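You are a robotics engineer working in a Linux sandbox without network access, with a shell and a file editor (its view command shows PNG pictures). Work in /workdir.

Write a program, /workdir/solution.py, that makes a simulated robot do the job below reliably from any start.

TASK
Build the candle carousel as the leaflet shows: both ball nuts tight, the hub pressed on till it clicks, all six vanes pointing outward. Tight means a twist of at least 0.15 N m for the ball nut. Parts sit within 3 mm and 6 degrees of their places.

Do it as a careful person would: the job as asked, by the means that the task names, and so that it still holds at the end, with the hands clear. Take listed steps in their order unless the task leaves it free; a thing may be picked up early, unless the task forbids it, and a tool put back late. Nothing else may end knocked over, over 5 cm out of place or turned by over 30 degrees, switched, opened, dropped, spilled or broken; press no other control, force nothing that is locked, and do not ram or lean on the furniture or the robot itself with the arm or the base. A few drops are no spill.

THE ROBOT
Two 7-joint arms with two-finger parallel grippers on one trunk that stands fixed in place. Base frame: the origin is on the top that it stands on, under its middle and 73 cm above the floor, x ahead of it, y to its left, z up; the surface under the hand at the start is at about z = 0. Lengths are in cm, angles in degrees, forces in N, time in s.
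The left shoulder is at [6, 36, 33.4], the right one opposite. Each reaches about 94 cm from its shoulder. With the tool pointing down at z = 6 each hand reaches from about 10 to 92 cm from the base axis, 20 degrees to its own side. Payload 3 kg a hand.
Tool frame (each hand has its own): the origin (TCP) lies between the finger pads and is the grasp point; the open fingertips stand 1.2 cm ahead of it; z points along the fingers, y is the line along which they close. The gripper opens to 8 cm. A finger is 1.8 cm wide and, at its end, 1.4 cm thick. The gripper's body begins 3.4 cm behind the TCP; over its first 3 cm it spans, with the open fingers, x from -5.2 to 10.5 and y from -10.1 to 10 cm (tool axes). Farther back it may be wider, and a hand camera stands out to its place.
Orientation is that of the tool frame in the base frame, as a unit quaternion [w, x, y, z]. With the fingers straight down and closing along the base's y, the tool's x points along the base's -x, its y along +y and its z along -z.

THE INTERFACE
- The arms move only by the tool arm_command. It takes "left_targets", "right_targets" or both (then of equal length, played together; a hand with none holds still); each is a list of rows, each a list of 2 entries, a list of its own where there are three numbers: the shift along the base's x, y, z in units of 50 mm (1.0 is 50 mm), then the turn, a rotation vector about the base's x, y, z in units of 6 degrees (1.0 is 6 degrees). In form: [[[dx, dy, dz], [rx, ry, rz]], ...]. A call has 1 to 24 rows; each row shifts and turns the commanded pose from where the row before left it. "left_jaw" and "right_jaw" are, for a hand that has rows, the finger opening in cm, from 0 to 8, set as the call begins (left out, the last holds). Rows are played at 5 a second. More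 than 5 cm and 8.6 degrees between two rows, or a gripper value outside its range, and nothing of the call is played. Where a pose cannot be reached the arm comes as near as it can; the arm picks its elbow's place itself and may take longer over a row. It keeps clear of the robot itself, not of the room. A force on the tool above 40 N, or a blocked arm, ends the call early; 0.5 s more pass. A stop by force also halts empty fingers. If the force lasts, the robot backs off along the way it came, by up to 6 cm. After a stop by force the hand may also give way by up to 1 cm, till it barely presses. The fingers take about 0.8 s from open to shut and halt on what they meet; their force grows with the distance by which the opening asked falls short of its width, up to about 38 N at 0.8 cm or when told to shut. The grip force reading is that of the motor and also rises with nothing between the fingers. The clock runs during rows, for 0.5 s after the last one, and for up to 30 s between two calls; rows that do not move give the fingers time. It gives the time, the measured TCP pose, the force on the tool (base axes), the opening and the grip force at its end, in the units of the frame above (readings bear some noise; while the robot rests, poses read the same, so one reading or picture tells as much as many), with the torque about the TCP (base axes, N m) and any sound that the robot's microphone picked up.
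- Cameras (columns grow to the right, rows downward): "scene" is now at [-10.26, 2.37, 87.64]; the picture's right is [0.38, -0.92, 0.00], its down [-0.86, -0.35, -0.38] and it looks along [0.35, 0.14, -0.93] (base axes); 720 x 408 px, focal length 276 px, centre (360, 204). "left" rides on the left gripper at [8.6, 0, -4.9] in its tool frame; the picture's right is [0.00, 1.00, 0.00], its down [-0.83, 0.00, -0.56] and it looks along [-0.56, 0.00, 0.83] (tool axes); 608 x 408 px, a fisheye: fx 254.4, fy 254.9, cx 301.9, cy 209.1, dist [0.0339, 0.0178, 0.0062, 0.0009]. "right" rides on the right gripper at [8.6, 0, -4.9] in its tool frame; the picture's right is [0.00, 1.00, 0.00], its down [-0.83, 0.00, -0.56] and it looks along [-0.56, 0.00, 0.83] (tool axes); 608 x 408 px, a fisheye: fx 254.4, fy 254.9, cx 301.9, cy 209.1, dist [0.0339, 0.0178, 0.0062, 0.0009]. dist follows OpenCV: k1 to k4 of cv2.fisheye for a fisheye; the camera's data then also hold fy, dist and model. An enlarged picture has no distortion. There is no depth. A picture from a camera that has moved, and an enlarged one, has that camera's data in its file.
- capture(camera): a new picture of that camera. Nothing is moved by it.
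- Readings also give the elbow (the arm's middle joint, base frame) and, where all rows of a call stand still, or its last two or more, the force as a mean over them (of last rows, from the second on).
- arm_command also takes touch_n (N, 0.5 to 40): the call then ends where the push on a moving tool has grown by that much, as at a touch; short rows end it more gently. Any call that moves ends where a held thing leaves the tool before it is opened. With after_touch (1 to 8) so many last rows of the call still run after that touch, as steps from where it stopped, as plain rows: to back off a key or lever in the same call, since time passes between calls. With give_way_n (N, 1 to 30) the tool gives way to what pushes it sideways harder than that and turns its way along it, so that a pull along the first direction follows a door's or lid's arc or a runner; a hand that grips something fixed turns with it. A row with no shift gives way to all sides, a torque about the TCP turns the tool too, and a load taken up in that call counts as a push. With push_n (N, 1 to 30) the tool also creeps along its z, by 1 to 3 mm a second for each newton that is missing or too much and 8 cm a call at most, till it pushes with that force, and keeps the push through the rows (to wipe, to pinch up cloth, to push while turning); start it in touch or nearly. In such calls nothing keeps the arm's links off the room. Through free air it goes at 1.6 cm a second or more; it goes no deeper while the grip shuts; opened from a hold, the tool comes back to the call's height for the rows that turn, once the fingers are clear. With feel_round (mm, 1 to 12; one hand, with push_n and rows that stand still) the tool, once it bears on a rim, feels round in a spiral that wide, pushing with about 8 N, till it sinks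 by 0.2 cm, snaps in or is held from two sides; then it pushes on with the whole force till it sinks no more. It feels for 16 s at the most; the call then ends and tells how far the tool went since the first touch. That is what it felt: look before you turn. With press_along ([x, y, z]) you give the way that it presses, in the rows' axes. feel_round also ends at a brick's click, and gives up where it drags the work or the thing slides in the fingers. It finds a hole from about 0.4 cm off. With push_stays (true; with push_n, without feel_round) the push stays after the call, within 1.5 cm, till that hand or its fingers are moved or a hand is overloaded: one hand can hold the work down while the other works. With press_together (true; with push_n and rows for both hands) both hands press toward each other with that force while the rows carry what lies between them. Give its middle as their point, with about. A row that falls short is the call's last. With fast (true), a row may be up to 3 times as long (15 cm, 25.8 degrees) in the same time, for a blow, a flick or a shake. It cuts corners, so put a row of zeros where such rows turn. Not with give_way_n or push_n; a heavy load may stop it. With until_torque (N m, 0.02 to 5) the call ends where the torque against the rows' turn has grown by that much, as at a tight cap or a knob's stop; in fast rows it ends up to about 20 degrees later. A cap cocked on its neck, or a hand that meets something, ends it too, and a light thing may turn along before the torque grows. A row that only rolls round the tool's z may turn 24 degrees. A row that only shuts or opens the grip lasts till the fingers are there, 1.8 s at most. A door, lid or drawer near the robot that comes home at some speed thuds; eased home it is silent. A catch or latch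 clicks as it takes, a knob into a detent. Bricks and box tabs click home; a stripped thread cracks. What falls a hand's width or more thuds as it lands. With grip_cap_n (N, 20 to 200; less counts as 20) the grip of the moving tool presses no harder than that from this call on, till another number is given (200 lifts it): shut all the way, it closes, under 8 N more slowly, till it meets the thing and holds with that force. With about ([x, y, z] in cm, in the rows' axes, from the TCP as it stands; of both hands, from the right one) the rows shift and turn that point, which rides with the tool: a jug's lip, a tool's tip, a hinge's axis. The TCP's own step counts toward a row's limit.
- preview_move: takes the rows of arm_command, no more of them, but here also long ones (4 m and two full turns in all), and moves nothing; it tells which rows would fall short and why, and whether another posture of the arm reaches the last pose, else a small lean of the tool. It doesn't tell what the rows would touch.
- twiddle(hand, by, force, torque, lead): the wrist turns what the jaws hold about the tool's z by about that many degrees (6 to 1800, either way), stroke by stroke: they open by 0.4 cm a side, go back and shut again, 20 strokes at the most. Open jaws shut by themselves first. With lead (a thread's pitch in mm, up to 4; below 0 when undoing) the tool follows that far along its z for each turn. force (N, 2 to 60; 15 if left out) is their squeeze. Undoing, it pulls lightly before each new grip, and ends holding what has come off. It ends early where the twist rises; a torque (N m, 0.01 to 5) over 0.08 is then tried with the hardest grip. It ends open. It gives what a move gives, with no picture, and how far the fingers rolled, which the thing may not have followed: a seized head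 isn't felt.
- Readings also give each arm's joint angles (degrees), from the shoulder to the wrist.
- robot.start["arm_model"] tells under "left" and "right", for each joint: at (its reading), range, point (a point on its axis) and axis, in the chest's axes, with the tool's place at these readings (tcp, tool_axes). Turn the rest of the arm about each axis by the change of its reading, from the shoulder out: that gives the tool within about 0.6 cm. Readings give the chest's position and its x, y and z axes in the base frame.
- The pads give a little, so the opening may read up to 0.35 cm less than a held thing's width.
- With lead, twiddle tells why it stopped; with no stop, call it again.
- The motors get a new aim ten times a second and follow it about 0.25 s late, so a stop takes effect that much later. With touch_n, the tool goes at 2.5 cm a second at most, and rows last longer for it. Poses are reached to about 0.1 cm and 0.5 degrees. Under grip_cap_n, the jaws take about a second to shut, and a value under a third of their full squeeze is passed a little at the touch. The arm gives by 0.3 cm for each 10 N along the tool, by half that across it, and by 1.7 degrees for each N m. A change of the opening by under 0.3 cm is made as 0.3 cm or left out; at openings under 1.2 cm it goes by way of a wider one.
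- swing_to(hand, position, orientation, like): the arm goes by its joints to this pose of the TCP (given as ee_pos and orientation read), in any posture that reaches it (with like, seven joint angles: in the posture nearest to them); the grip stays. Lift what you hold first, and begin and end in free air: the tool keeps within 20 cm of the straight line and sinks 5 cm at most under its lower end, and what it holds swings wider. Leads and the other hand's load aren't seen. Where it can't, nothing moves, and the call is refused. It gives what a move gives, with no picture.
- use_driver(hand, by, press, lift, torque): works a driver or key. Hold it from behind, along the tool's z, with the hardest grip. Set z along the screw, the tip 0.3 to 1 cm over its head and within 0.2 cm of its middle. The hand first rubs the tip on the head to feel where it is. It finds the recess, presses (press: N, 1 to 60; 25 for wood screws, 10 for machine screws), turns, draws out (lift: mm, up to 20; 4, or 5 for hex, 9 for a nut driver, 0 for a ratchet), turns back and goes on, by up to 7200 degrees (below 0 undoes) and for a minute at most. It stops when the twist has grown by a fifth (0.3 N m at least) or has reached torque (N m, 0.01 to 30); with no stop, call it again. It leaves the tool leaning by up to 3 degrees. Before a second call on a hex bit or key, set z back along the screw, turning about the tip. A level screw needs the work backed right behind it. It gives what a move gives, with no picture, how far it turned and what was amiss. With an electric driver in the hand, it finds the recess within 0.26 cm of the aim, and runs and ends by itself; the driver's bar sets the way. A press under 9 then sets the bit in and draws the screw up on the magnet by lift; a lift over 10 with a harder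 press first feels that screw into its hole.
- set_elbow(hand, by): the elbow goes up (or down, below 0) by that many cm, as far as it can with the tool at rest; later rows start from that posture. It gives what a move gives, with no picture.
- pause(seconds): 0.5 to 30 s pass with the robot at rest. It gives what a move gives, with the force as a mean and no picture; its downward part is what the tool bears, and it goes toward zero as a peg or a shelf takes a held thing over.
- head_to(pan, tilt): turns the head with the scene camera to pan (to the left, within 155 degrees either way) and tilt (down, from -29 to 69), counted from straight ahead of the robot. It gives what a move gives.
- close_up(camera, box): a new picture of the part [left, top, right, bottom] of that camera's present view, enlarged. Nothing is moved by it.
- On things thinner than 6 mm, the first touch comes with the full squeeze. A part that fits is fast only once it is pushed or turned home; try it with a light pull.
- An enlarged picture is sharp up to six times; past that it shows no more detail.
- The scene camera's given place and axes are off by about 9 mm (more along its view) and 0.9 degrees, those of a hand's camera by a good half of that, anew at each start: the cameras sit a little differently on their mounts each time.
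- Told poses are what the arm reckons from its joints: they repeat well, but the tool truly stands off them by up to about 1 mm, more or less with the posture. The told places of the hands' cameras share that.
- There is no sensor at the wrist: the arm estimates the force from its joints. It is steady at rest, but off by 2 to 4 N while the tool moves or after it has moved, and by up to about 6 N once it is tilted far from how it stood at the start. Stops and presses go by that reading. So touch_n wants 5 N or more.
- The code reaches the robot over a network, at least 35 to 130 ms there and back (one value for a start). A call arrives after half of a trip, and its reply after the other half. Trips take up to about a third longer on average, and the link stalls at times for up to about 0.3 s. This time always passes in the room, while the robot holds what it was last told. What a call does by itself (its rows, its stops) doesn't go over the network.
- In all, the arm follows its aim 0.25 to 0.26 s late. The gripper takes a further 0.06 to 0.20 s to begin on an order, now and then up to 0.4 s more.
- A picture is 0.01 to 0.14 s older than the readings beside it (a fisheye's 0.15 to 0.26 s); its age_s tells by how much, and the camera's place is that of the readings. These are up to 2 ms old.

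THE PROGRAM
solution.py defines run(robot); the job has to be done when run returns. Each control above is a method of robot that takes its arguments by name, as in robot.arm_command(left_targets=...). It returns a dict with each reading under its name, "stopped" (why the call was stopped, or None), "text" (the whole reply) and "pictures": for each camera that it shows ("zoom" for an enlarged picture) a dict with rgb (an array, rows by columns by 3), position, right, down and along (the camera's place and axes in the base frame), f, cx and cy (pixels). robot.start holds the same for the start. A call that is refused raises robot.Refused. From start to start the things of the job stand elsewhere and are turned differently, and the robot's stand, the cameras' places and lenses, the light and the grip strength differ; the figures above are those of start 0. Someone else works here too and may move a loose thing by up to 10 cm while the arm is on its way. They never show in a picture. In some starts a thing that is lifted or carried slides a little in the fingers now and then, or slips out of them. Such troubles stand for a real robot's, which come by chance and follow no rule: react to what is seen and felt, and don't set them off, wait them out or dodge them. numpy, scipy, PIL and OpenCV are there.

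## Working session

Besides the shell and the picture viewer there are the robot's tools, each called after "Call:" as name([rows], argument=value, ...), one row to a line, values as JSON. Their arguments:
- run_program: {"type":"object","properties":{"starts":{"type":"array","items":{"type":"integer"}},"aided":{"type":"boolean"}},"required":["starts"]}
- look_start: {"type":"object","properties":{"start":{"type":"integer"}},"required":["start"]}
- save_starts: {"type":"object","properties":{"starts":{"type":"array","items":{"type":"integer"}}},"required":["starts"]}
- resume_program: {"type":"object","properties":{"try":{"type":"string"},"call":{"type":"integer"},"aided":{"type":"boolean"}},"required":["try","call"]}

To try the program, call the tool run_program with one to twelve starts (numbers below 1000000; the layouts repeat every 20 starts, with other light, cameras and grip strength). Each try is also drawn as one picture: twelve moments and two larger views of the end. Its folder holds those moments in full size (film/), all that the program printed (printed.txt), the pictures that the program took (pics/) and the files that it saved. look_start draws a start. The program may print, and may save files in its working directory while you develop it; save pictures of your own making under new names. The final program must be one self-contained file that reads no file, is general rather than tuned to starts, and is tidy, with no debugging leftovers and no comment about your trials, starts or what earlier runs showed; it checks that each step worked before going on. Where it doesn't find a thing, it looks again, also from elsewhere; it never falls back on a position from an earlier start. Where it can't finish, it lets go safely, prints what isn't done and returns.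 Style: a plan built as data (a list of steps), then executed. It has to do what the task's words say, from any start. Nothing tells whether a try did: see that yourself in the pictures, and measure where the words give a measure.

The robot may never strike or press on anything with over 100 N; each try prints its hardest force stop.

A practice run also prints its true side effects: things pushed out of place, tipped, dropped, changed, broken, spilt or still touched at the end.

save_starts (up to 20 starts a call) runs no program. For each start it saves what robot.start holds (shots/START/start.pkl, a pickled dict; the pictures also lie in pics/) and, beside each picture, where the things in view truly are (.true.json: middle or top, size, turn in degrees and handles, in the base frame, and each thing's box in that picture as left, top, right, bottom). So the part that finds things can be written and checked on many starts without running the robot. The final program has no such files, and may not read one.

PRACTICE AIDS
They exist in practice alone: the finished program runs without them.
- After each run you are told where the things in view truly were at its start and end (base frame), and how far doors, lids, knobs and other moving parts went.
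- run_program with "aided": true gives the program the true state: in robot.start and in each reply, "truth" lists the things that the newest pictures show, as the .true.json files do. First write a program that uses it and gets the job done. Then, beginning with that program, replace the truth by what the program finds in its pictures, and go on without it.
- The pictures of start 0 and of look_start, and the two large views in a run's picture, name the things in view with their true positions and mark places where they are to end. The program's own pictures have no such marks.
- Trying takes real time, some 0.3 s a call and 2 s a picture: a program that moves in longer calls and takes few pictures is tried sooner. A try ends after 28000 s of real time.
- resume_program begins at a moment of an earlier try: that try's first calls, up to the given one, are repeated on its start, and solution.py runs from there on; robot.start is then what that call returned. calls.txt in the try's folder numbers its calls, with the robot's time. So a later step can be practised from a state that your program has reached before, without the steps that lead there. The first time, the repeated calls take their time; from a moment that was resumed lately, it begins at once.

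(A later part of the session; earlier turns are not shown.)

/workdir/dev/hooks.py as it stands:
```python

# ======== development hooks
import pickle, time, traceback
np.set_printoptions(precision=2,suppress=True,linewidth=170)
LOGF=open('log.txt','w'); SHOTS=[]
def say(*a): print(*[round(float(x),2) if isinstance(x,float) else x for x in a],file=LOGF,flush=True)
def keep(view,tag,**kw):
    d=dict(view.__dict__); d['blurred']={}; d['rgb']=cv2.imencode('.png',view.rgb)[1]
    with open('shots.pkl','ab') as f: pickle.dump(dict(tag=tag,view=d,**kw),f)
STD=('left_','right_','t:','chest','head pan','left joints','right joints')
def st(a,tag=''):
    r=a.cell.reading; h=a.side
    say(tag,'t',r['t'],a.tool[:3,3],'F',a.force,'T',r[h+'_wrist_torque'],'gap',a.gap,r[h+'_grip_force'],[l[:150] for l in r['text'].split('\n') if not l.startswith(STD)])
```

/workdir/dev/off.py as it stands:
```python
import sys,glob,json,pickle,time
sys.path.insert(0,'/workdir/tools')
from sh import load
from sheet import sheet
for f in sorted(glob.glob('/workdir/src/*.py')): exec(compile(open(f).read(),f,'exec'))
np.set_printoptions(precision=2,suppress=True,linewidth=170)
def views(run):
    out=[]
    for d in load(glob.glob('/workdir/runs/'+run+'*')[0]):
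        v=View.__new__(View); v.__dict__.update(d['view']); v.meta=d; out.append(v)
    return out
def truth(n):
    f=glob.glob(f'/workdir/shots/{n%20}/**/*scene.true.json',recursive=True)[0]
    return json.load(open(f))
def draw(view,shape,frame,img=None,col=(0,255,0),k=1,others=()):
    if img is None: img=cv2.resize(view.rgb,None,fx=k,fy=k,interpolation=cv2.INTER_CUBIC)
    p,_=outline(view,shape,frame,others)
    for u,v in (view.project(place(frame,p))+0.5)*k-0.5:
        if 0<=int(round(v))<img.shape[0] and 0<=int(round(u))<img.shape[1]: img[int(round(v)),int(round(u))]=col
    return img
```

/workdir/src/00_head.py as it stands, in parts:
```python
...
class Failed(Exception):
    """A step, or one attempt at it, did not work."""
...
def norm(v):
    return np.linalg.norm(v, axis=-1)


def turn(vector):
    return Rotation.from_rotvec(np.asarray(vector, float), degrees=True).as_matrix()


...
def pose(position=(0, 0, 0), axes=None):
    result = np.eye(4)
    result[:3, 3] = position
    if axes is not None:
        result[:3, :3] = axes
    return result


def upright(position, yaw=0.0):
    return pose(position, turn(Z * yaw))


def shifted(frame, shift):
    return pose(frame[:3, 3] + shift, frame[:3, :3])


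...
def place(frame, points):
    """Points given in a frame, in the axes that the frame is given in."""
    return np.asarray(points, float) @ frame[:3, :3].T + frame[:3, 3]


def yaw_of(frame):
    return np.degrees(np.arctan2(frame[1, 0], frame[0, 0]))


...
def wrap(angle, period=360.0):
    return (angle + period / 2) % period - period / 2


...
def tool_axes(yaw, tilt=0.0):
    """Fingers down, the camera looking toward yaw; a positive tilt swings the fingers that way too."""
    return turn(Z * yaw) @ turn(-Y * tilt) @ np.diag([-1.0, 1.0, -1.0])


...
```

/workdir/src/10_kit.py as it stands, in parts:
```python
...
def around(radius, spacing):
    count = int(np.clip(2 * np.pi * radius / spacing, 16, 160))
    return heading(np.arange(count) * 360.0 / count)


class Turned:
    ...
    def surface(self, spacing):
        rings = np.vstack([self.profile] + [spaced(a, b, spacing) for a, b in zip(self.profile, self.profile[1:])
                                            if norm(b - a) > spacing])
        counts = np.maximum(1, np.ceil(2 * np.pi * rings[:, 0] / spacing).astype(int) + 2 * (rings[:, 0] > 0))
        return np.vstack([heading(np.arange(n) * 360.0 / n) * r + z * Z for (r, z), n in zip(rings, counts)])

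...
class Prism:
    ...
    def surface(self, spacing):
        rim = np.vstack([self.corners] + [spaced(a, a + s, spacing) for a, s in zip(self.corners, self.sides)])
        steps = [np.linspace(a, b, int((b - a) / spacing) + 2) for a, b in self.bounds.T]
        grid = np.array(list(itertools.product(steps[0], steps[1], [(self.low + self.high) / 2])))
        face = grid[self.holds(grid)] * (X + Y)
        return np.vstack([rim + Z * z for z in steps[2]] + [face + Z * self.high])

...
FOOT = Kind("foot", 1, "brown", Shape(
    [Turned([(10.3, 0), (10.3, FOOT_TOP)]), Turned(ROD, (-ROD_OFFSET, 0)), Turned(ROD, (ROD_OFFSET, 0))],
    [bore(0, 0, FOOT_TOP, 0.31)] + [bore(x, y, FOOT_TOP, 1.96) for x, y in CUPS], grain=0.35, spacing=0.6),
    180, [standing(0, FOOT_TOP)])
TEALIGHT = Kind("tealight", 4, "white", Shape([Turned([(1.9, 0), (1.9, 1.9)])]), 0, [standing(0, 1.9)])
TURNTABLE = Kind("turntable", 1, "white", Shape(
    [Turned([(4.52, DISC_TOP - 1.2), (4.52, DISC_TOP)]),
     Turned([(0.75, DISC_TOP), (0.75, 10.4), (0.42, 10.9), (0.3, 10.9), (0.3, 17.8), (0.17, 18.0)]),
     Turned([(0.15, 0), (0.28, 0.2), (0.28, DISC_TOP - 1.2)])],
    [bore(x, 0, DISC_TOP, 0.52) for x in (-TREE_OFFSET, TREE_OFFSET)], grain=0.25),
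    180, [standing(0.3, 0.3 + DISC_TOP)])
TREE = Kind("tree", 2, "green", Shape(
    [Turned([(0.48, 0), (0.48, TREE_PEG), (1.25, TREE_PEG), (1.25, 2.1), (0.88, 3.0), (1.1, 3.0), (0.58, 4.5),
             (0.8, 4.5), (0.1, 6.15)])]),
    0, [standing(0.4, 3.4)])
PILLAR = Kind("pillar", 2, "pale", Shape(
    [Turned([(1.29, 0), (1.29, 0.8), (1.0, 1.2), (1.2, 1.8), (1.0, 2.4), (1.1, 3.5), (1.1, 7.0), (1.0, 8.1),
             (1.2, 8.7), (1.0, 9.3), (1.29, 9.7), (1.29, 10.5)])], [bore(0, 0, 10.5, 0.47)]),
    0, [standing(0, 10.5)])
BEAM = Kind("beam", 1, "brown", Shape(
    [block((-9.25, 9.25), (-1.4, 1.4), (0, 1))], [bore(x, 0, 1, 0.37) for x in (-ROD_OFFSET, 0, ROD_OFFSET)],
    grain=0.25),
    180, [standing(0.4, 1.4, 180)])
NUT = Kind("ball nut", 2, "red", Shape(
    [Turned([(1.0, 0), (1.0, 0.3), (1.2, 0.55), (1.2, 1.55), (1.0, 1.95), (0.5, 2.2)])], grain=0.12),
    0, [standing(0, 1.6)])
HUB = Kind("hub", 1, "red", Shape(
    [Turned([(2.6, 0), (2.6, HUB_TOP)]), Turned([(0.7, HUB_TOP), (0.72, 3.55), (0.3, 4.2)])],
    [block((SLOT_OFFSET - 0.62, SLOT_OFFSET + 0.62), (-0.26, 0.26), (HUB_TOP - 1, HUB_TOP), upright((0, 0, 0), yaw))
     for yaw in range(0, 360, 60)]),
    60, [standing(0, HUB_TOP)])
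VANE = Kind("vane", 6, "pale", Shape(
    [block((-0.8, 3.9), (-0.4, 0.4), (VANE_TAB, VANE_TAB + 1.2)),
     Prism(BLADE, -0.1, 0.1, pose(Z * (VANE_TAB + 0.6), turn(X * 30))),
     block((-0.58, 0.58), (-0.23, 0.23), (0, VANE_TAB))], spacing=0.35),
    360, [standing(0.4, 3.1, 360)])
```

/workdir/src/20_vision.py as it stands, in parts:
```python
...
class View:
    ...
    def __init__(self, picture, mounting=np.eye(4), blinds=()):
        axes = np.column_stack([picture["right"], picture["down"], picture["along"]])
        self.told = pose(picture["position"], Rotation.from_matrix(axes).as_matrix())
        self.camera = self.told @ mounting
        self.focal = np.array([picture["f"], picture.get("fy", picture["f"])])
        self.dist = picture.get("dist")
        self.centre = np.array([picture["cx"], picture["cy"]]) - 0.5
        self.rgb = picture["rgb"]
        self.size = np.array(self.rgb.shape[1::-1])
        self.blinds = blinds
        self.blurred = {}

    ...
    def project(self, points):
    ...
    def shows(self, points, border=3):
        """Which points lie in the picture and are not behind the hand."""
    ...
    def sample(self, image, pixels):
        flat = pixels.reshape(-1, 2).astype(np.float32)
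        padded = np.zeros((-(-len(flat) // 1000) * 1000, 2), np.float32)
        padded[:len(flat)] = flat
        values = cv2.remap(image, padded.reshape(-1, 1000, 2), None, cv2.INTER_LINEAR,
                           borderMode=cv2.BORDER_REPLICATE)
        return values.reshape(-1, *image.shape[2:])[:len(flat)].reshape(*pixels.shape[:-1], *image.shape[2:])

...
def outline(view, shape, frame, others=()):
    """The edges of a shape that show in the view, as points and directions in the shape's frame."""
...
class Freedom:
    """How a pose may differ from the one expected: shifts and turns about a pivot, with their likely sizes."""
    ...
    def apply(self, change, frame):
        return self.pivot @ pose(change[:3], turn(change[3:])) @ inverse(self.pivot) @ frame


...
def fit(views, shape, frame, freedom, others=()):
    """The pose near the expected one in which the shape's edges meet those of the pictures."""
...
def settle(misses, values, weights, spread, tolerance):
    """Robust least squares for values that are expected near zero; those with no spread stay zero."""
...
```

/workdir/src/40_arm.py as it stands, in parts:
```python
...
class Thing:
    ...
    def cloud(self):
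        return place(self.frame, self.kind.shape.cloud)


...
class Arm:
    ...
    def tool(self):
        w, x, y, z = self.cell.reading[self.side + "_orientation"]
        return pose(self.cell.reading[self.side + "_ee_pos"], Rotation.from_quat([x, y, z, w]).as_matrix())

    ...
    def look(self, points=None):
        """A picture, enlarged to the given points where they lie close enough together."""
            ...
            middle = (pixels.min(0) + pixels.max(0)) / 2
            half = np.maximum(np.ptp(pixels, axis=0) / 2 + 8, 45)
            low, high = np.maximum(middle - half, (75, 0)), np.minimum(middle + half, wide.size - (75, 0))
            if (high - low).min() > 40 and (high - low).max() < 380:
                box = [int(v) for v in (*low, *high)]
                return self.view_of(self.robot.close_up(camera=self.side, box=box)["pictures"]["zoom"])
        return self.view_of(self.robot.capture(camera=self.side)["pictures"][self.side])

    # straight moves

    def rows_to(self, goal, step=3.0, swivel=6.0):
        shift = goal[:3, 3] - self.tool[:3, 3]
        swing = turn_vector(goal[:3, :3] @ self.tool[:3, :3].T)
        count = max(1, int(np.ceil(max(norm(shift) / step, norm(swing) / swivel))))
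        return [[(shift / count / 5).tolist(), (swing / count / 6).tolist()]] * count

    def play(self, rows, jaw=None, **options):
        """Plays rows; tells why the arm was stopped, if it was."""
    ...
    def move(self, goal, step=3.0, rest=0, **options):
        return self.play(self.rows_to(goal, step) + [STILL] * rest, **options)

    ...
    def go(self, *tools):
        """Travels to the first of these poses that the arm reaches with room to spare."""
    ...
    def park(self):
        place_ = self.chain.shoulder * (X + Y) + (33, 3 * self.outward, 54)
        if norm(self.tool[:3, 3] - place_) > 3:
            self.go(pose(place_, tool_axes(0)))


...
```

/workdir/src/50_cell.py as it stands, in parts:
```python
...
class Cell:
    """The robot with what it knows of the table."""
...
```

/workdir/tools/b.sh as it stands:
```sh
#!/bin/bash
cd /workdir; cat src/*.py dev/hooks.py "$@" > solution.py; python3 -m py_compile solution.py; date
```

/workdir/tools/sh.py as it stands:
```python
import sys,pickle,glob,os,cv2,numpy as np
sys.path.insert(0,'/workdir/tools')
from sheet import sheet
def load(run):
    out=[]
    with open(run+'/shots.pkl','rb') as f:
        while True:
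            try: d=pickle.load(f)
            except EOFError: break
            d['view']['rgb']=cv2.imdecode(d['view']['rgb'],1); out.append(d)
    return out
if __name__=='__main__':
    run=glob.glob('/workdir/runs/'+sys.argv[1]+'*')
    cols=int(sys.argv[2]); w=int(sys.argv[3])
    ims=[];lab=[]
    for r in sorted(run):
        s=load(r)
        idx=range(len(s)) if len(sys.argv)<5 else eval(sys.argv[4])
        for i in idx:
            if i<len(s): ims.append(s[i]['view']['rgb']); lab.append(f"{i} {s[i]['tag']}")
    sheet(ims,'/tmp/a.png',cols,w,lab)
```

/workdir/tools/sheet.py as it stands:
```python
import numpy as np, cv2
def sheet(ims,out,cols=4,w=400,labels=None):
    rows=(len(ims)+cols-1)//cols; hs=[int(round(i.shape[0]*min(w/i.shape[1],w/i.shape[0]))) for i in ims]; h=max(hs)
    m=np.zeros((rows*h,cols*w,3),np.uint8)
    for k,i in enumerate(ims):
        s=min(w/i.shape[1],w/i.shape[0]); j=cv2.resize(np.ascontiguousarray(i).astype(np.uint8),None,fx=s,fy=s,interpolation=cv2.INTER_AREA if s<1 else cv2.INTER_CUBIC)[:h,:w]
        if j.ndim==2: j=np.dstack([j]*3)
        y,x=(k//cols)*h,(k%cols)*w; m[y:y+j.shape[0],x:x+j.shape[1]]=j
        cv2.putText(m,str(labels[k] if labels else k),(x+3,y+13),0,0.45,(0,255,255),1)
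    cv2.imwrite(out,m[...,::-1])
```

```bash
cd /workdir; cat > src/25_find.py <<'EOF'


# ---------------------------------------------------------------------------- finding things

GRAIN = 0.2
TABLE = np.stack(np.meshgrid(np.arange(0, 72, GRAIN), np.arange(-58, 64, GRAIN), [0.0], indexing="ij"), -1)[:, :, 0]

# Each colour as its hue, the hue's tolerance and the least strength, all relative to the table's grey.
COLOURS = {"brown": (47, 16, 0.36), "pale": (64, 14, 0.2), "red": (0, 25, 0.25), "green": (130, 35, 0.25),
           "paper": (50, 45, 0.07)}


def rise(value, low, high):
    return np.clip((value - low) / (high - low), 0, 1)


def tints(view):
    """Log brightness, and the logs of red over green and green over blue."""
    logs = np.log(cv2.GaussianBlur(view.rgb.astype(np.float32), (0, 0), 0.7) + 8)
    return logs @ np.array([[1 / 3, 1 / 3, 1 / 3], [1, -1, 0], [0, 1, -1]], np.float32).T


def table_grey(view):
    spots = TABLE[60:250:5, 90:500:5].reshape(-1, 3)
    return np.median(view.sample(tints(view), view.project(spots[view.shows(spots)])), 0)[1:]


def likeness(view, colour):
    """How much each pixel is of that colour, from 0 to 1. White counts by its brightness."""
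    if colour not in view.cache:
        tint = tints(view)
        a, b = np.moveaxis(tint[..., 1:] - view.grey, -1, 0).astype(np.float32)
        strength = np.hypot(a, b)
        if colour == "white":
            view.cache[colour] = 1.6 * tint[..., 0] - rise(strength, 0.14, 0.28)
        else:
            hue, tolerance, least = COLOURS[colour]
            off_hue = abs(wrap(np.degrees(np.arctan2(b, a)) - hue))
            view.cache[colour] = rise(strength, 0.6 * least, 1.1 * least) * rise(off_hue, 1.6 * tolerance, 0.8 * tolerance)
    return view.cache[colour]


def footprint(shape, frame):
    """A shape seen from above, on the table's grid: its inside and the ring round it, each of unit sum."""
    reach = int(norm(shape.cloud[:, :2]).max() / GRAIN) + 7
    inside = np.zeros((2 * reach + 1, 2 * reach + 1), np.uint8)
    for solid in shape.solids:
        cells = place(frame @ solid.frame, solid.surface(0.5))[:, 1::-1] / GRAIN + reach
        cv2.fillConvexPoly(inside, cv2.convexHull(np.round(cells).astype(np.int32)), 1)
    depth = cv2.distanceTransform(inside, cv2.DIST_L2, 3)
    distance = cv2.distanceTransform(1 - inside, cv2.DIST_L2, 3)
    masks = [(depth > 1.5) & (depth < 12), (distance > 0.5) & (distance < 4.5)]
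    return [mask.astype(np.float32) / mask.sum() for mask in masks]


def candidates(views, kind, stance, count):
    """Poses at which the views, laid flat at the height of the part's face, show a patch like it."""
    spots = TABLE + Z * stance.face
    total, weight = np.zeros((2, *TABLE.shape[:2]), np.float32)
    for view in views:
        toward = view.eye - spots
        sharpness = view.shows(spots) * (toward[..., 2] / norm(toward) ** 2 * 40) ** 2
        total += sharpness * view.sample(likeness(view, kind.colour), view.project(spots))
        weight += sharpness
    flat, seen = total / (weight + 1e-6), (weight > 0.02).astype(np.float32)
    yaws = np.arange(0, stance.repeat or 1, 6.0)
    scores = []
    for yaw in yaws:
        inside, ring = footprint(kind.shape, upright((0, 0, 0), yaw) @ stance.frame)
        means = [cv2.filter2D(flat * seen, -1, mask) / np.maximum(cv2.filter2D(seen, -1, mask), 1e-3) for mask in (inside, ring)]
        scores.append((means[0] - means[1]) * (cv2.filter2D(seen, -1, inside + ring) > 1.5))
    best, which = np.max(scores, 0), np.argmax(scores, 0)
    peaks = np.argwhere((best == cv2.dilate(best, np.ones((11, 11)))) & (best > 0.15))
    peaks = sorted(map(tuple, peaks), key=lambda peak: -best[peak])[:count]
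    return [(best[peak], upright(TABLE[peak], yaws[which[peak]]) @ stance.frame) for peak in peaks]
EOF
sed -i 's/self.blurred = {}/self.cache = {}/; s/self\.blurred/self.cache/g' src/20_vision.py
sed -i "s/d\['blurred'\]={}/d['cache']={}/" dev/hooks.py
sed -i 's/v.meta=d;/v.meta=d; v.cache={};/' dev/off.py
python3 - <<'EOF'
exec(open('/workdir/dev/off.py').read())
for n in range(3):
    V=views(f'010_start{n}')
    for v in V: v.grey=table_grey(v)
    for kind in (FOOT,TEALIGHT,TURNTABLE,TREE,PILLAR,BEAM,NUT,HUB,VANE):
        t=time.time(); c=candidates(V,kind,kind.stances[0],kind.count+2)
        print(n,kind.name,round(time.time()-t,1),' '.join(f'{s:.2f}@({f[0,3]:.1f},{f[1,3]:.1f},{yaw_of(f):.0f})' for s,f in c))
    print([(t['name'][:12],t['centre'][:2]) for t in truth(n)['things']])
EOF
```

```text
0 foot 1.2 0.85@(33.6,14.2,0) 0.27@(33.2,45.8,0) 0.27@(28.6,45.8,0)
0 tealight 1.1 1.19@(10.6,-2.4,0) 1.16@(16.8,0.6,0) 1.04@(25.8,-2.6,0) 0.91@(63.8,-40.8,0) 0.88@(71.8,41.6,0) 0.86@(10.6,-18.0,0)
0 turntable 1.1 1.10@(42.2,-3.0,0) 0.64@(54.4,41.0,0) 0.62@(65.4,-42.0,0)
0 tree 1.2 0.85@(38.8,-12.6,0) 0.83@(38.8,-18.2,0) 0.24@(54.2,34.2,0)
0 pillar 1.1 0.64@(25.4,44.2,0) 0.61@(25.6,33.0,0) 0.58@(29.6,44.2,0) 0.58@(33.8,44.2,0)
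0 beam 2.8 0.89@(42.0,43.6,96) 0.52@(47.0,38.6,90) 0.52@(47.0,38.8,90)
0 ball nut 1.1 0.83@(27.0,-9.8,0) 0.75@(21.0,-20.6,0) 0.47@(9.8,-53.2,0) 0.45@(8.8,-46.2,0)
0 hub 1.0 0.43@(50.2,-15.8,0) 0.36@(21.4,-20.8,0) 0.35@(27.2,-9.8,0)
0 vane 4.0 0.62@(22.8,53.6,-78) 0.61@(45.0,45.2,-78) 0.60@(47.8,45.4,-102) 0.59@(23.0,39.6,-78) 0.57@(47.8,35.6,102) 0.57@(36.2,53.6,-102) 0.57@(45.0,35.8,78) 0.56@(45.0,47.4,-78)
[('carousel foo', [33.6, 14.2]), ('tall tealigh', [16.7, 0.8]), ('tall tealigh', [25.9, -2.5]), ('tall tealigh', [10.5, -2.3]), ('tall tealigh', [10.3, -18.3]), ('turntable wi', [42.5, -3.0]), ('turned tree', [39.0, -12.7]), ('turned pilla', [33.5, 0.3]), ('turned tree', [39.0, -18.3]), ('turned pilla', [35.1, -6.2]), ('cross beam', [42.3, 43.7]), ('wooden vane', [24.5, 49.9]), ('wooden vane', [29.7, 49.9]), ('wooden vane', [34.9, 49.9]), ('wooden vane', [24.5, 35.9]), ('wooden vane', [29.7, 35.9])]
1 foot 1.0 0.82@(33.6,8.0,0) 0.27@(28.8,35.4,0) 0.20@(34.2,35.8,0)
1 tealight 1.0 1.01@(32.6,-6.4,0) 0.97@(12.6,-14.8,0) 0.94@(23.4,-10.4,0) 0.91@(69.8,-39.2,0) 0.84@(22.6,-17.6,0) 0.79@(16.2,-54.4,0)
1 turntable 1.0 1.04@(42.2,-12.6,0) 0.65@(71.8,-41.8,0) 0.62@(54.6,19.6,0)
1 tree 1.0 0.85@(38.8,-22.0,0) 0.82@(38.8,-27.4,0) 0.24@(53.6,13.0,0)
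1 pillar 1.0 0.69@(20.4,-4.2,0) 0.63@(11.8,-47.8,0) 0.63@(25.6,35.6,0) 0.57@(29.8,35.6,0)
1 beam 2.5 0.59@(43.4,35.8,108) 0.37@(28.0,43.8,0) 0.35@(33.6,43.8,0)
1 ball nut 1.0 0.72@(26.8,-26.0,0) 0.65@(32.0,-24.0,0) 0.46@(8.0,-53.2,0) 0.42@(9.6,-56.6,0)
1 hub 0.9 0.52@(49.2,-24.6,0) 0.33@(26.6,-26.8,0) 0.28@(10.0,-58.0,0)
1 vane 3.7 0.61@(23.0,43.0,-78) 0.58@(36.4,43.0,-102) 0.54@(23.0,29.0,-78) 0.52@(36.2,29.2,-102) 0.50@(23.4,36.4,84) 0.48@(24.2,18.0,90) 0.48@(48.0,26.6,102) 0.47@(10.4,-55.4,-114)
[('carousel foo', [33.8, 7.9]), ('tall tealigh', [23.4, -10.8]), ('tall tealigh', [32.9, -6.7]), ('tall tealigh', [12.3, -15.3]), ('tall tealigh', [22.5, -18.0]), ('turntable wi', [42.5, -13.0]), ('turned tree', [39.0, -22.7]), ('turned pilla', [20.3, -4.5]), ('turned tree', [39.0, -28.3]), ('turned pilla', [32.5, -14.0]), ('cross beam', [43.4, 36.3]), ('wooden vane', [24.5, 39.9]), ('wooden vane', [29.7, 39.9]), ('wooden vane', [34.9, 39.9]), ('wooden vane', [24.5, 25.9]), ('wooden vane', [29.7, 25.9])]
2 foot 1.1 0.84@(28.0,7.4,0) 0.28@(29.6,35.8,0) 0.16@(53.4,29.2,0)
2 tealight 1.0 1.00@(24.0,-9.0,0) 0.91@(10.0,-18.8,0) 0.87@(24.4,-16.6,0) 0.82@(18.0,-22.6,0) 0.74@(16.8,-54.4,0) 0.66@(41.8,-10.2,0)
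2 turntable 1.1 0.97@(42.4,-12.8,0) 0.61@(55.0,22.6,0) 0.48@(51.8,22.6,0)
2 tree 1.1 0.83@(39.2,-22.2,0) 0.82@(39.2,-27.8,0) 0.17@(54.2,16.0,0)
2 pillar 1.1 0.68@(25.8,35.8,0) 0.67@(44.6,-4.6,0) 0.59@(30.0,35.8,0) 0.55@(42.2,-12.6,0)
2 beam 2.7 0.73@(46.4,23.0,102) 0.56@(47.0,27.8,90) 0.36@(28.6,44.0,0)
2 ball nut 1.1 0.76@(26.2,-24.4,0) 0.68@(42.4,-33.4,0) 0.50@(49.4,-25.4,0) 0.46@(10.4,-56.6,0)
2 hub 1.1 0.47@(47.2,-22.8,0) 0.36@(26.2,-24.0,0) 0.34@(42.2,-32.8,0)
2 vane 4.4 0.59@(36.2,29.6,-102) 0.59@(47.8,28.4,102) 0.59@(47.8,26.8,102) 0.59@(23.2,29.6,-78) 0.57@(23.2,43.6,-78) 0.57@(36.2,43.4,-102) 0.56@(46.6,39.8,-90) 0.55@(45.2,39.4,-78)
[('carousel foo', [28.0, 7.2]), ('tall tealigh', [24.2, -9.2]), ('tall tealigh', [24.5, -16.8]), ('tall tealigh', [10.7, -18.7]), ('tall tealigh', [17.7, -22.9]), ('turntable wi', [42.5, -13.0]), ('turned tree', [39.0, -22.7]), ('turned pilla', [44.6, -4.8]), ('turned tree', [39.0, -28.3]), ('turned pilla', [32.2, -12.6]), ('cross beam', [46.6, 22.9]), ('wooden vane', [24.5, 39.9]), ('wooden vane', [29.7, 39.9]), ('wooden vane', [34.9, 39.9]), ('wooden vane', [24.5, 25.9]), ('wooden vane', [29.7, 25.9])]
```

```bash
cd /workdir; python3 - <<'EOF'
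import re
p='src/40_arm.py'; s=open(p).read()
s=s.replace('''    # straight moves
''','''    def aimed(self, point, yaw, tilt, distance):
        """The tool's pose from which the camera looks straight at the point."""
        camera = pose(axes=tool_axes(yaw, tilt)) @ self.mount
        return pose(point - camera[:3, 2] * distance - camera[:3, 3], tool_axes(yaw, tilt))

    # straight moves
''')
open(p,'w').write(s)
EOF
cat > src/27_cal.py <<'EOF'


def resting(frame, search=1.5, swing=0.0, lift=0.05, lean=0.1):
    """The freedom of a thing that rests on the table about there."""
    return Freedom(pose(frame[:3, 3]), np.array([search, search, lift, lean, lean, swing]),
                   np.array([search, search, 0, 0, 0, swing]))


def mounting_error(views, foot):
    """How a hand camera sits off its told place, and the foot's pose, from views of the foot all round."""
    for search, lift, lean in ((2.0, 1.0, 0.6), (0.3, 0.3, 0.3)):
        seen = []
        for view in views:
            freedom = resting(foot, search, 2 * search, lift, lean)
            freedom.search[2] = lift
            sighting = fit([view], FOOT.shape, foot, freedom)
            if sighting.match > 0.3:
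                points = outline(view, FOOT.shape, sighting.frame)[0]
                seen.append((view, points, view.project(place(sighting.frame, points))))
        if len(seen) < 3:
            raise Failed("the foot did not show clearly enough to check the camera")
        freedom = resting(foot, 2.0, 5.0, 0.15, 0.1)

        def misses(values):
            frame = freedom.apply(values[6:], foot)
            for view in views:
                view.camera = view.told @ pose(values[:3], turn(values[3:6]))
            return np.concatenate([(view.project(place(frame, points)) - pixels).ravel() for view, points, pixels in seen])

        values = np.zeros(12)
        for tolerance in (50, 10, 3):
            values = settle(misses, values, 1.0, np.r_[0.5, 0.5, 1, 0.6, 0.6, 0.6, freedom.spread], tolerance)
        say('cal', values, [round(float(np.std(m)), 2) for m in np.array_split(misses(values), len(seen))])
        misses(values)
        foot = freedom.apply(values[6:], foot)
    return pose(values[:3], turn(values[3:6])), foot
EOF
cat > dev/e8.py <<'EOF'

def run(robot):
    cell=Cell(robot)
    for a in cell.arms:
        if a.tool[2,3]<36: a.move(shifted(a.tool,Z*(36-a.tool[2,3])))
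    cell.left.park()
    foot=None
    for a in (cell.right,cell.left):
        s=a.outward
        a.go(pose((36,-20 if s<0 else 36,38),tool_axes(0,-25)))
        v=a.look(); keep(v,'wide',side=a.side,tool=a.tool)
        if foot is None:
            v.grey=table_grey(v); foot=candidates([v],FOOT,FOOT.stances[0],1)[0][1]; say(foot[:3,3])
        for yaw,tilt,wide in ((-90*s,5,1),(-90*s,-34,1),(0,-15,0),(90*s,-25,1)):
            try: a.go(*[a.aimed(foot[:3,3]+Z*2,yaw,tilt,d) for d in (36,40,44,48,52)])
            except Failed as e: say(yaw,tilt,e); continue
            say(yaw,tilt,a.tool[:3,3],a.joints,cell.reading['t'])
            keep(a.look(place(foot,np.vstack([around(11.5,3)*11.5,around(9,3)*9+Z*15]))),'cal',side=a.side,tool=a.tool,foot=foot)
            if wide: keep(a.look(),'wide',side=a.side,tool=a.tool)
        if s<0: a.park()
EOF
tools/b.sh dev/e8.py
```

```text
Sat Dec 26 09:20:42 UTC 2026
```

Call:
run_program(starts=[1,3,4,5])

```text
start 1: the program ran to its end; ended at 49 s after 41 calls; force stops 0; side effects: none; picture: runs/011_start1/film.png
truly, at the start (base frame, cm): carousel foot middle [33.8, 7.9, 7.4], turned -90.0 degrees; tall tealight middle [23.4, -10.8, 1.0], turned -93.0 degrees; tall tealight middle [32.9, -6.7, 1.0], turned -74.0 degrees; tall tealight middle [12.3, -15.3, 1.0], turned -89.0 degrees; tall tealight middle [22.5, -18.0, 1.0], turned -129.0 degrees; turntable with spindle middle [42.5, -13.0, 9.3], turned -90.0 degrees; turned tree middle [39.0, -22.7, 3.5], turned -90.0 degrees; turned pillar middle [20.3, -4.5, 5.3], turned -81.0 degrees; turned tree middle [39.0, -28.3, 3.5], turned -90.0 degrees; turned pillar middle [32.5, -14.0, 5.3], turned -58.0 degrees; cross beam middle [43.4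, 36.3, 1.1], turned -70.0 degrees; wooden vane middle [24.5, 39.9, 1.9], turned -90.0 degrees; wooden vane middle [29.7, 39.9, 1.9], turned -90.0 degrees; wooden vane middle [34.9, 39.9, 1.9], turned -90.0 degrees; wooden vane middle [24.5, 25.9, 1.9], turned -90.0 degrees; wooden vane middle [29.7, 25.9, 1.9], turned -90.0 degrees
truly, at the end (base frame, cm): carousel foot middle [33.8, 7.9, 7.4], turned -90.0 degrees; tall tealight middle [23.4, -10.8, 1.0], turned -93.0 degrees; tall tealight middle [32.9, -6.7, 1.0], turned -74.0 degrees; tall tealight middle [12.3, -15.3, 1.0], turned -89.0 degrees; tall tealight middle [22.5, -18.0, 1.0], turned -129.0 degrees; turntable with spindle middle [42.5, -13.0, 9.3], turned -90.0 degrees; turned tree middle [39.0, -22.7, 3.5], turned -90.0 degrees; turned pillar middle [20.3, -4.5, 5.3], turned -81.0 degrees; turned tree middle [39.0, -28.3, 3.5], turned -90.0 degrees; turned pillar middle [32.5, -14.0, 5.3], turned -58.0 degrees; cross beam middle [43.4, 36.3, 1.1], turned -70.0 degrees; wooden vane middle [24.5, 39.9, 1.9], turned -90.0 degrees; wooden vane middle [29.7, 39.9, 1.9], turned -90.0 degrees; wooden vane middle [34.9, 39.9, 1.9], turned -90.0 degrees; wooden vane middle [24.5, 25.9, 1.9], turned -90.0 degrees; wooden vane middle [29.7, 25.9, 1.9], turned -90.0 degrees

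start 3: the program ran to its end; ended at 45 s after 40 calls; force stops 0; side effects: none; picture: runs/011_start3/film.png
truly, at the start (base frame, cm): carousel foot middle [31.6, 5.5, 7.4], turned -97.0 degrees; tall tealight middle [21.9, -10.1, 1.0], turned -84.0 degrees; tall tealight middle [15.1, -13.7, 1.0], turned -111.0 degrees; tall tealight middle [17.4, -22.4, 1.0], turned -119.0 degrees; tall tealight middle [22.1, -30.4, 1.0], turned -79.0 degrees; turntable with spindle middle [42.5, -13.0, 9.3], turned -90.0 degrees; turned tree middle [39.0, -22.7, 3.5], turned -90.0 degrees; turned pillar middle [33.6, -10.8, 5.3], turned -100.0 degrees; turned tree middle [39.0, -28.3, 3.5], turned -90.0 degrees; turned pillar middle [28.9, -15.9, 5.3], turned -77.0 degrees; cross beam middle [42.0, 30.3, 0.5], turned -82.0 degrees; wooden vane middle [24.5, 39.9, 1.9], turned -90.0 degrees; wooden vane middle [29.7, 39.9, 1.9], turned -90.0 degrees; wooden vane middle [34.9, 39.9, 1.9], turned -90.0 degrees; wooden vane middle [24.5, 25.9, 1.9], turned -90.0 degrees; wooden vane middle [29.7, 25.9, 1.9], turned -90.0 degrees
truly, at the end (base frame, cm): carousel foot middle [31.6, 5.5, 7.4], turned -97.0 degrees; tall tealight middle [21.9, -10.1, 1.0], turned -84.0 degrees; tall tealight middle [15.1, -13.7, 1.0], turned -111.0 degrees; tall tealight middle [17.4, -22.4, 1.0], turned -119.0 degrees; tall tealight middle [22.1, -30.4, 1.0], turned -79.0 degrees; turntable with spindle middle [42.5, -13.0, 9.3], turned -90.0 degrees; turned tree middle [39.0, -22.7, 3.5], turned -90.0 degrees; turned pillar middle [33.6, -10.8, 5.3], turned -100.0 degrees; turned tree middle [39.0, -28.3, 3.5], turned -90.0 degrees; turned pillar middle [28.9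, -15.9, 5.3], turned -77.0 degrees; cross beam middle [42.0, 30.3, 0.5], turned -82.0 degrees; wooden vane middle [24.5, 39.9, 1.9], turned -90.0 degrees; wooden vane middle [29.7, 39.9, 1.9], turned -90.0 degrees; wooden vane middle [34.9, 39.9, 1.9], turned -90.0 degrees; wooden vane middle [24.5, 25.9, 1.9], turned -90.0 degrees; wooden vane middle [29.7, 25.9, 1.9], turned -90.0 degrees

start 4: the program ran to its end; ended at 45 s after 40 calls; force stops 0; side effects: none; picture: runs/011_start4/film.png
truly, at the start (base frame, cm): carousel foot middle [29.2, 5.4, 7.4], turned -104.0 degrees; tall tealight middle [22.5, -11.4, 1.0], turned -55.0 degrees; tall tealight middle [10.1, -8.3, 1.0], turned -94.0 degrees; tall tealight middle [12.0, -18.5, 1.0], turned -65.0 degrees; tall tealight middle [24.1, -33.6, 1.0], turned -84.0 degrees; turntable with spindle middle [42.5, -13.0, 9.3], turned -90.0 degrees; turned tree middle [39.0, -22.7, 3.5], turned -90.0 degrees; turned pillar middle [31.8, -11.3, 5.3], turned -81.0 degrees; turned tree middle [39.0, -28.3, 3.5], turned -90.0 degrees; turned pillar middle [29.5, -19.1, 5.3], turned -79.0 degrees; cross beam middle [43.2, 31.5, 1.1], turned -106.0 degrees; wooden vane middle [24.5, 39.9, 1.9], turned -90.0 degrees; wooden vane middle [29.7, 39.9, 1.9], turned -90.0 degrees; wooden vane middle [34.9, 39.9, 1.9], turned -90.0 degrees; wooden vane middle [24.5, 25.9, 1.9], turned -90.0 degrees; wooden vane middle [29.7, 25.9, 1.9], turned -90.0 degrees
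truly, at the end (base frame, cm): carousel foot middle [29.2, 5.4, 7.4], turned -104.0 degrees; tall tealight middle [22.5, -11.4, 1.0], turned -55.0 degrees; tall tealight middle [10.1, -8.3, 1.0], turned -94.0 degrees; tall tealight middle [12.0, -18.5, 1.0], turned -65.0 degrees; tall tealight middle [24.1, -33.6, 1.0], turned -84.0 degrees; turntable with spindle middle [42.5, -13.0, 9.3], turned -90.0 degrees; turned tree middle [39.0, -22.7, 3.5], turned -90.0 degrees; turned pillar middle [31.8, -11.3, 5.3], turned -81.0 degrees; turned tree middle [39.0, -28.3, 3.5], turned -90.0 degrees; turned pillar middle [29.5, -19.1, 5.3], turned -79.0 degrees; cross beam middle [43.2, 31.5, 1.1], turned -106.0 degrees; wooden vane middle [24.5, 39.9, 1.9], turned -90.0 degrees; wooden vane middle [29.7, 39.9, 1.9], turned -90.0 degrees; wooden vane middle [34.9, 39.9, 1.9], turned -90.0 degrees; wooden vane middle [24.5, 25.9, 1.9], turned -90.0 degrees; wooden vane middle [29.7, 25.9, 1.9], turned -90.0 degrees

start 5: the program ran to its end; ended at 43 s after 40 calls; force stops 0; side effects: none; picture: runs/011_start5/film.png
truly, at the start (base frame, cm): carousel foot middle [29.8, 5.8, 7.4], turned -83.0 degrees; tall tealight middle [12.9, -7.3, 1.0], turned -109.0 degrees; tall tealight middle [25.6, -10.2, 1.0], turned -68.0 degrees; tall tealight middle [16.5, -20.8, 1.0], turned -99.0 degrees; tall tealight middle [23.0, -19.8, 1.0], turned -69.0 degrees; turntable with spindle middle [42.5, -13.0, 9.3], turned -90.0 degrees; turned tree middle [39.0, -22.7, 3.5], turned -90.0 degrees; turned pillar middle [30.9, -12.6, 5.3], turned -90.0 degrees; turned tree middle [39.0, -28.3, 3.5], turned -90.0 degrees; turned pillar middle [29.9,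 -19.3, 5.3], turned -114.0 degrees; cross beam middle [45.8, 24.6, 1.5], turned -91.0 degrees; wooden vane middle [24.5, 39.9, 1.9], turned -90.0 degrees; wooden vane middle [29.7, 39.9, 1.9], turned -90.0 degrees; wooden vane middle [34.9, 39.9, 1.9], turned -90.0 degrees; wooden vane middle [24.5, 25.9, 1.9], turned -90.0 degrees; wooden vane middle [29.7, 25.9, 1.9], turned -90.0 degrees
truly, at the end (base frame, cm): carousel foot middle [29.8, 5.8, 7.4], turned -83.0 degrees; tall tealight middle [12.9, -7.3, 1.0], turned -109.0 degrees; tall tealight middle [25.6, -10.2, 1.0], turned -68.0 degrees; tall tealight middle [16.5, -20.8, 1.0], turned -99.0 degrees; tall tealight middle [23.0, -19.8, 1.0], turned -69.0 degrees; turntable with spindle middle [42.5, -13.0, 9.3], turned -90.0 degrees; turned tree middle [39.0, -22.7, 3.5], turned -90.0 degrees; turned pillar middle [30.9, -12.6, 5.3], turned -90.0 degrees; turned tree middle [39.0, -28.3, 3.5], turned -90.0 degrees; turned pillar middle [29.9, -19.3, 5.3], turned -114.0 degrees; cross beam middle [45.8, 24.6, 1.5], turned -91.0 degrees; wooden vane middle [24.5, 39.9, 1.9], turned -90.0 degrees; wooden vane middle [29.7, 39.9, 1.9], turned -90.0 degrees; wooden vane middle [34.9, 39.9, 1.9], turned -90.0 degrees; wooden vane middle [24.5, 25.9, 1.9], turned -90.0 degrees; wooden vane middle [29.7, 25.9, 1.9], turned -90.0 degrees
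```

```bash
cd /workdir; cat runs/011_start1/log.txt; cat > dev/c1.py <<'EOF'
exec(open('/workdir/dev/off.py').read())
def say(*a): print(*a)
CAL={}
ims=[]
for n in (1,3,4,5):
    V=views(f'011_start{n}')
    for side in ('right','left'):
        vs=[v for v in V if v.meta['side']==side and v.meta['tag']=='cal']
        foot=vs[0].meta['foot']
        t=time.time()
        f=fit(vs[1:2],FOOT.shape,foot,Freedom(pose(foot[:3,3]),np.array([2,2,1,.5,.5,90]),np.array([2,2,0,0,0,90]))); print('first',f.match,yaw_of(f.frame),time.time()-t)
        m,ft=mounting_error(vs,f.frame); print(n,side,ft[:3,3],yaw_of(ft),time.time()-t)
        CAL[n,side]=(m,ft)
        if n==1: ims+=[draw(v,FOOT.shape,ft) for v in vs]
pickle.dump(CAL,open('/tmp/cal11.pkl','wb'))
sheet(ims,'/tmp/a.png',4,450)
EOF
python3 dev/c1.py
```

```text
[33.6  7.8  0. ]
90.0 5 [ 33.66 -11.15  31.87] [ 41.1 -32.6  -0.7 153.2   4.2  56.  -51.6] 10.9
90.0 -34 the arm finds no free place there
0 -15 [27.33  7.71 32.8 ] [ 56.4  -5.9   3.  125.   13.9  69.3  53.3] 15.5
-90.0 -25 [33.51  8.6  33.44] [ 119.7  -26.8  -62.5  139.1  -18.1   33.5 -201.1] 25.0
-90.0 5 [33.48 26.63 32.01] [ 16.5 -49.8  -0.4 163.1   5.   65.4 -75.7] 38.5
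-90.0 -34 [33.46  3.51 33.13] [ 53.4  -3.2   4.7 121.2 -17.   91.6 -28. ] 41.9
0 -15 [27.51  7.68 32.8 ] [ 45.4 -27.7   1.7 145.7  12.4  72.8  42. ] 45.6
90.0 -25 [33.7   7.14 33.41] [ 29.4 -34.6  10.8 155.6  35.5  47.5 107.5] 49.2
first 0.9304407 89.91371339957641 0.19983601570129395
cal [-0.31 -0.12 -0.61 -0.35 -0.23  0.46 -0.05 -0.47  0.63 -0.03 -0.25 -0.52] [0.34, 0.22, 0.26]
cal [-0.42 -0.15 -0.69 -0.45 -0.08  0.13  0.   -0.02  0.1  -0.   -0.13  0.36] [0.22, 0.22, 0.22]
1 right [33.86  8.09  0.05] 89.75917813107691 1.2034101486206055
first 0.9076049 90.04979347846249 0.15509247779846191
cal [ 0.22 -0.46  1.31  0.06  0.19  0.38  0.38  0.5  -1.31  0.1  -0.21 -0.4 ] [0.35, 0.27, 0.4, 0.39]
cal [ 0.2  -0.46  1.35  0.07  0.23  0.43  0.    0.   -0.03  0.05 -0.08 -0.05] [0.26, 0.22, 0.4, 0.31]
1 left [33.68  8.01 -0.14] 89.60045917049285 1.5982797145843506
first 0.88537365 83.59483473373234 0.1880016326904297
cal [-0.46  0.41  0.33  0.14  0.18 -0.6   0.4  -0.34 -0.18 -0.04  0.04  0.6 ] [0.15, 0.19, 0.11]
cal [-0.43  0.42  0.35  0.17  0.15 -0.54 -0.    0.   -0.03 -0.02  0.03 -0.07] [0.16, 0.18, 0.09]
3 right [31.58  5.69 -0.01] 84.12663324866087 1.1772193908691406
first 0.92216146 83.59218490288592 0.1592426300048828
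cal [ 0.28 -0.05  0.22  0.06 -0.48  0.29 -0.05  0.09 -0.21  0.14  0.25 -0.32] [0.19, 0.33, 0.27, 0.16]
cal [ 0.28 -0.01  0.23  0.11 -0.48  0.24 -0.    0.   -0.01  0.07  0.08  0.05] [0.16, 0.22, 0.15, 0.09]
3 left [31.63  5.43 -0.09] 83.32619664861751 1.4543626308441162
first 0.83768135 75.86974670011871 0.14543437957763672
cal [-0.19 -0.48 -0.28 -0.06  0.2  -1.03 -0.49 -0.07  0.14 -0.09 -0.16  1.05] [0.29, 0.34, 0.27]
cal [-0.2  -0.43 -0.3  -0.01  0.2  -1.1   0.   -0.01  0.02 -0.07 -0.04  0.06] [0.22, 0.31, 0.21]
4 right [29.43  5.43  0.22] 76.98224280882931 1.049616813659668
first 0.9075562 76.24181921265345 0.143157958984375
cal [-0.34  0.7   0.09 -0.31 -0.22  0.07 -0.49 -0.91 -0.06 -0.12  0.07 -0.07] [0.12, 0.27, 0.24, 0.22]
cal [-0.33  0.69  0.09 -0.32 -0.24  0.07 -0.   -0.   -0.   -0.04  0.02  0.  ] [0.12, 0.21, 0.22, 0.22]
4 left [29.24  5.4  -0.02] 76.17891013127107 1.4164094924926758
first 0.9096095 -82.90257523561358 0.16237902641296387
cal [-0.39 -0.09  0.72 -0.16  0.05  0.36  0.26 -0.36 -0.65  0.11 -0.14 -0.34] [0.19, 0.24, 0.2]
cal [-0.44 -0.12  0.77 -0.17  0.13  0.2   0.    0.01 -0.06  0.03 -0.07  0.17] [0.17, 0.18, 0.13]
5 right [29.89  5.82 -0.  ] -83.07384140197566 1.0615777969360352
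first 0.8891452 -83.37039493318233 0.1541271209716797
cal [ 0.16 -0.09  0.06 -0.07 -0.07 -0.05  0.11  0.05 -0.05  0.04  0.08  0.03] [0.1, 0.15, 0.21, 0.19]
cal [ 0.16 -0.09  0.07 -0.06 -0.07 -0.08 -0.    0.   -0.01  0.02  0.03  0.02] [0.08, 0.13, 0.18, 0.18]
5 left [29.74  5.9  -0.02] -83.31450844500202 1.3847229480743408
```

View /tmp/a.png

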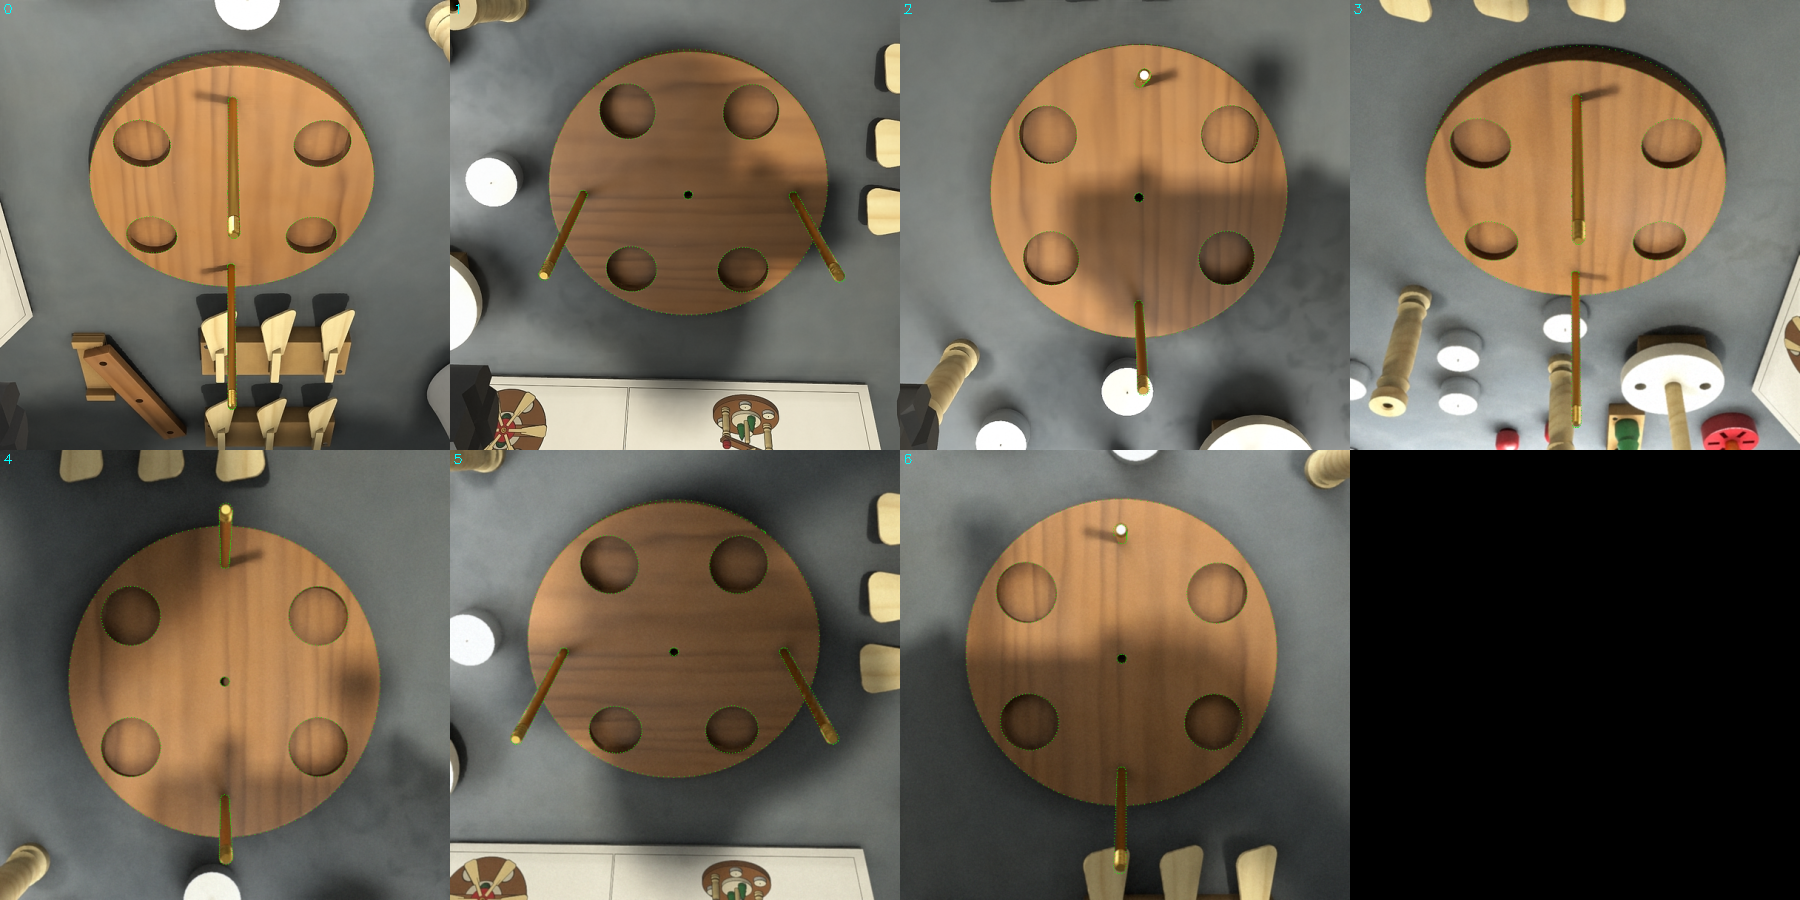

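```bash
cd /workdir; cat >> dev/off.py <<'EOF'
def cal11(n,tags=('wide',)):
    CAL=pickle.load(open('/tmp/cal11.pkl','rb')); V=[v for v in views(f'011_start{n}') if v.meta['tag'] in tags]
    for v in V:
        v.camera=v.told@CAL[n,v.meta['side']][0]
        if v.dist is not None: v.grey=table_grey(v)
    return V
def flat_rgb(v,z,xs=(0,72),ys=(-58,64),g=0.2):
    P=np.stack(np.meshgrid(np.arange(xs[1],xs[0],-g),np.arange(ys[1],ys[0],-g),[z],indexing='ij'),-1)[:,:,0]
    return v.sample(v.rgb,v.project(P))*v.shows(P)[...,None]
EOF
python3 - <<'EOF'
exec(open('/workdir/dev/off.py').read())
V=cal11(3); print([(v.meta['side'],v.eye) for v in V])
sheet([v.rgb for v in V],'/tmp/a.png',3,608)
EOF
```

```text
[('right', array([ 30.71, -20.41,  45.81])), ('right', array([ 31.72, -21.38,  36.09])), ('right', array([30.63, 11.78, 41.2 ])), ('left', array([30.28, 36.16, 45.77])), ('left', array([31.61, 33.35, 35.87])), ('left', array([31.56,  5.82, 41.74])), ('left', array([30.92, -0.68, 41.21]))]
```

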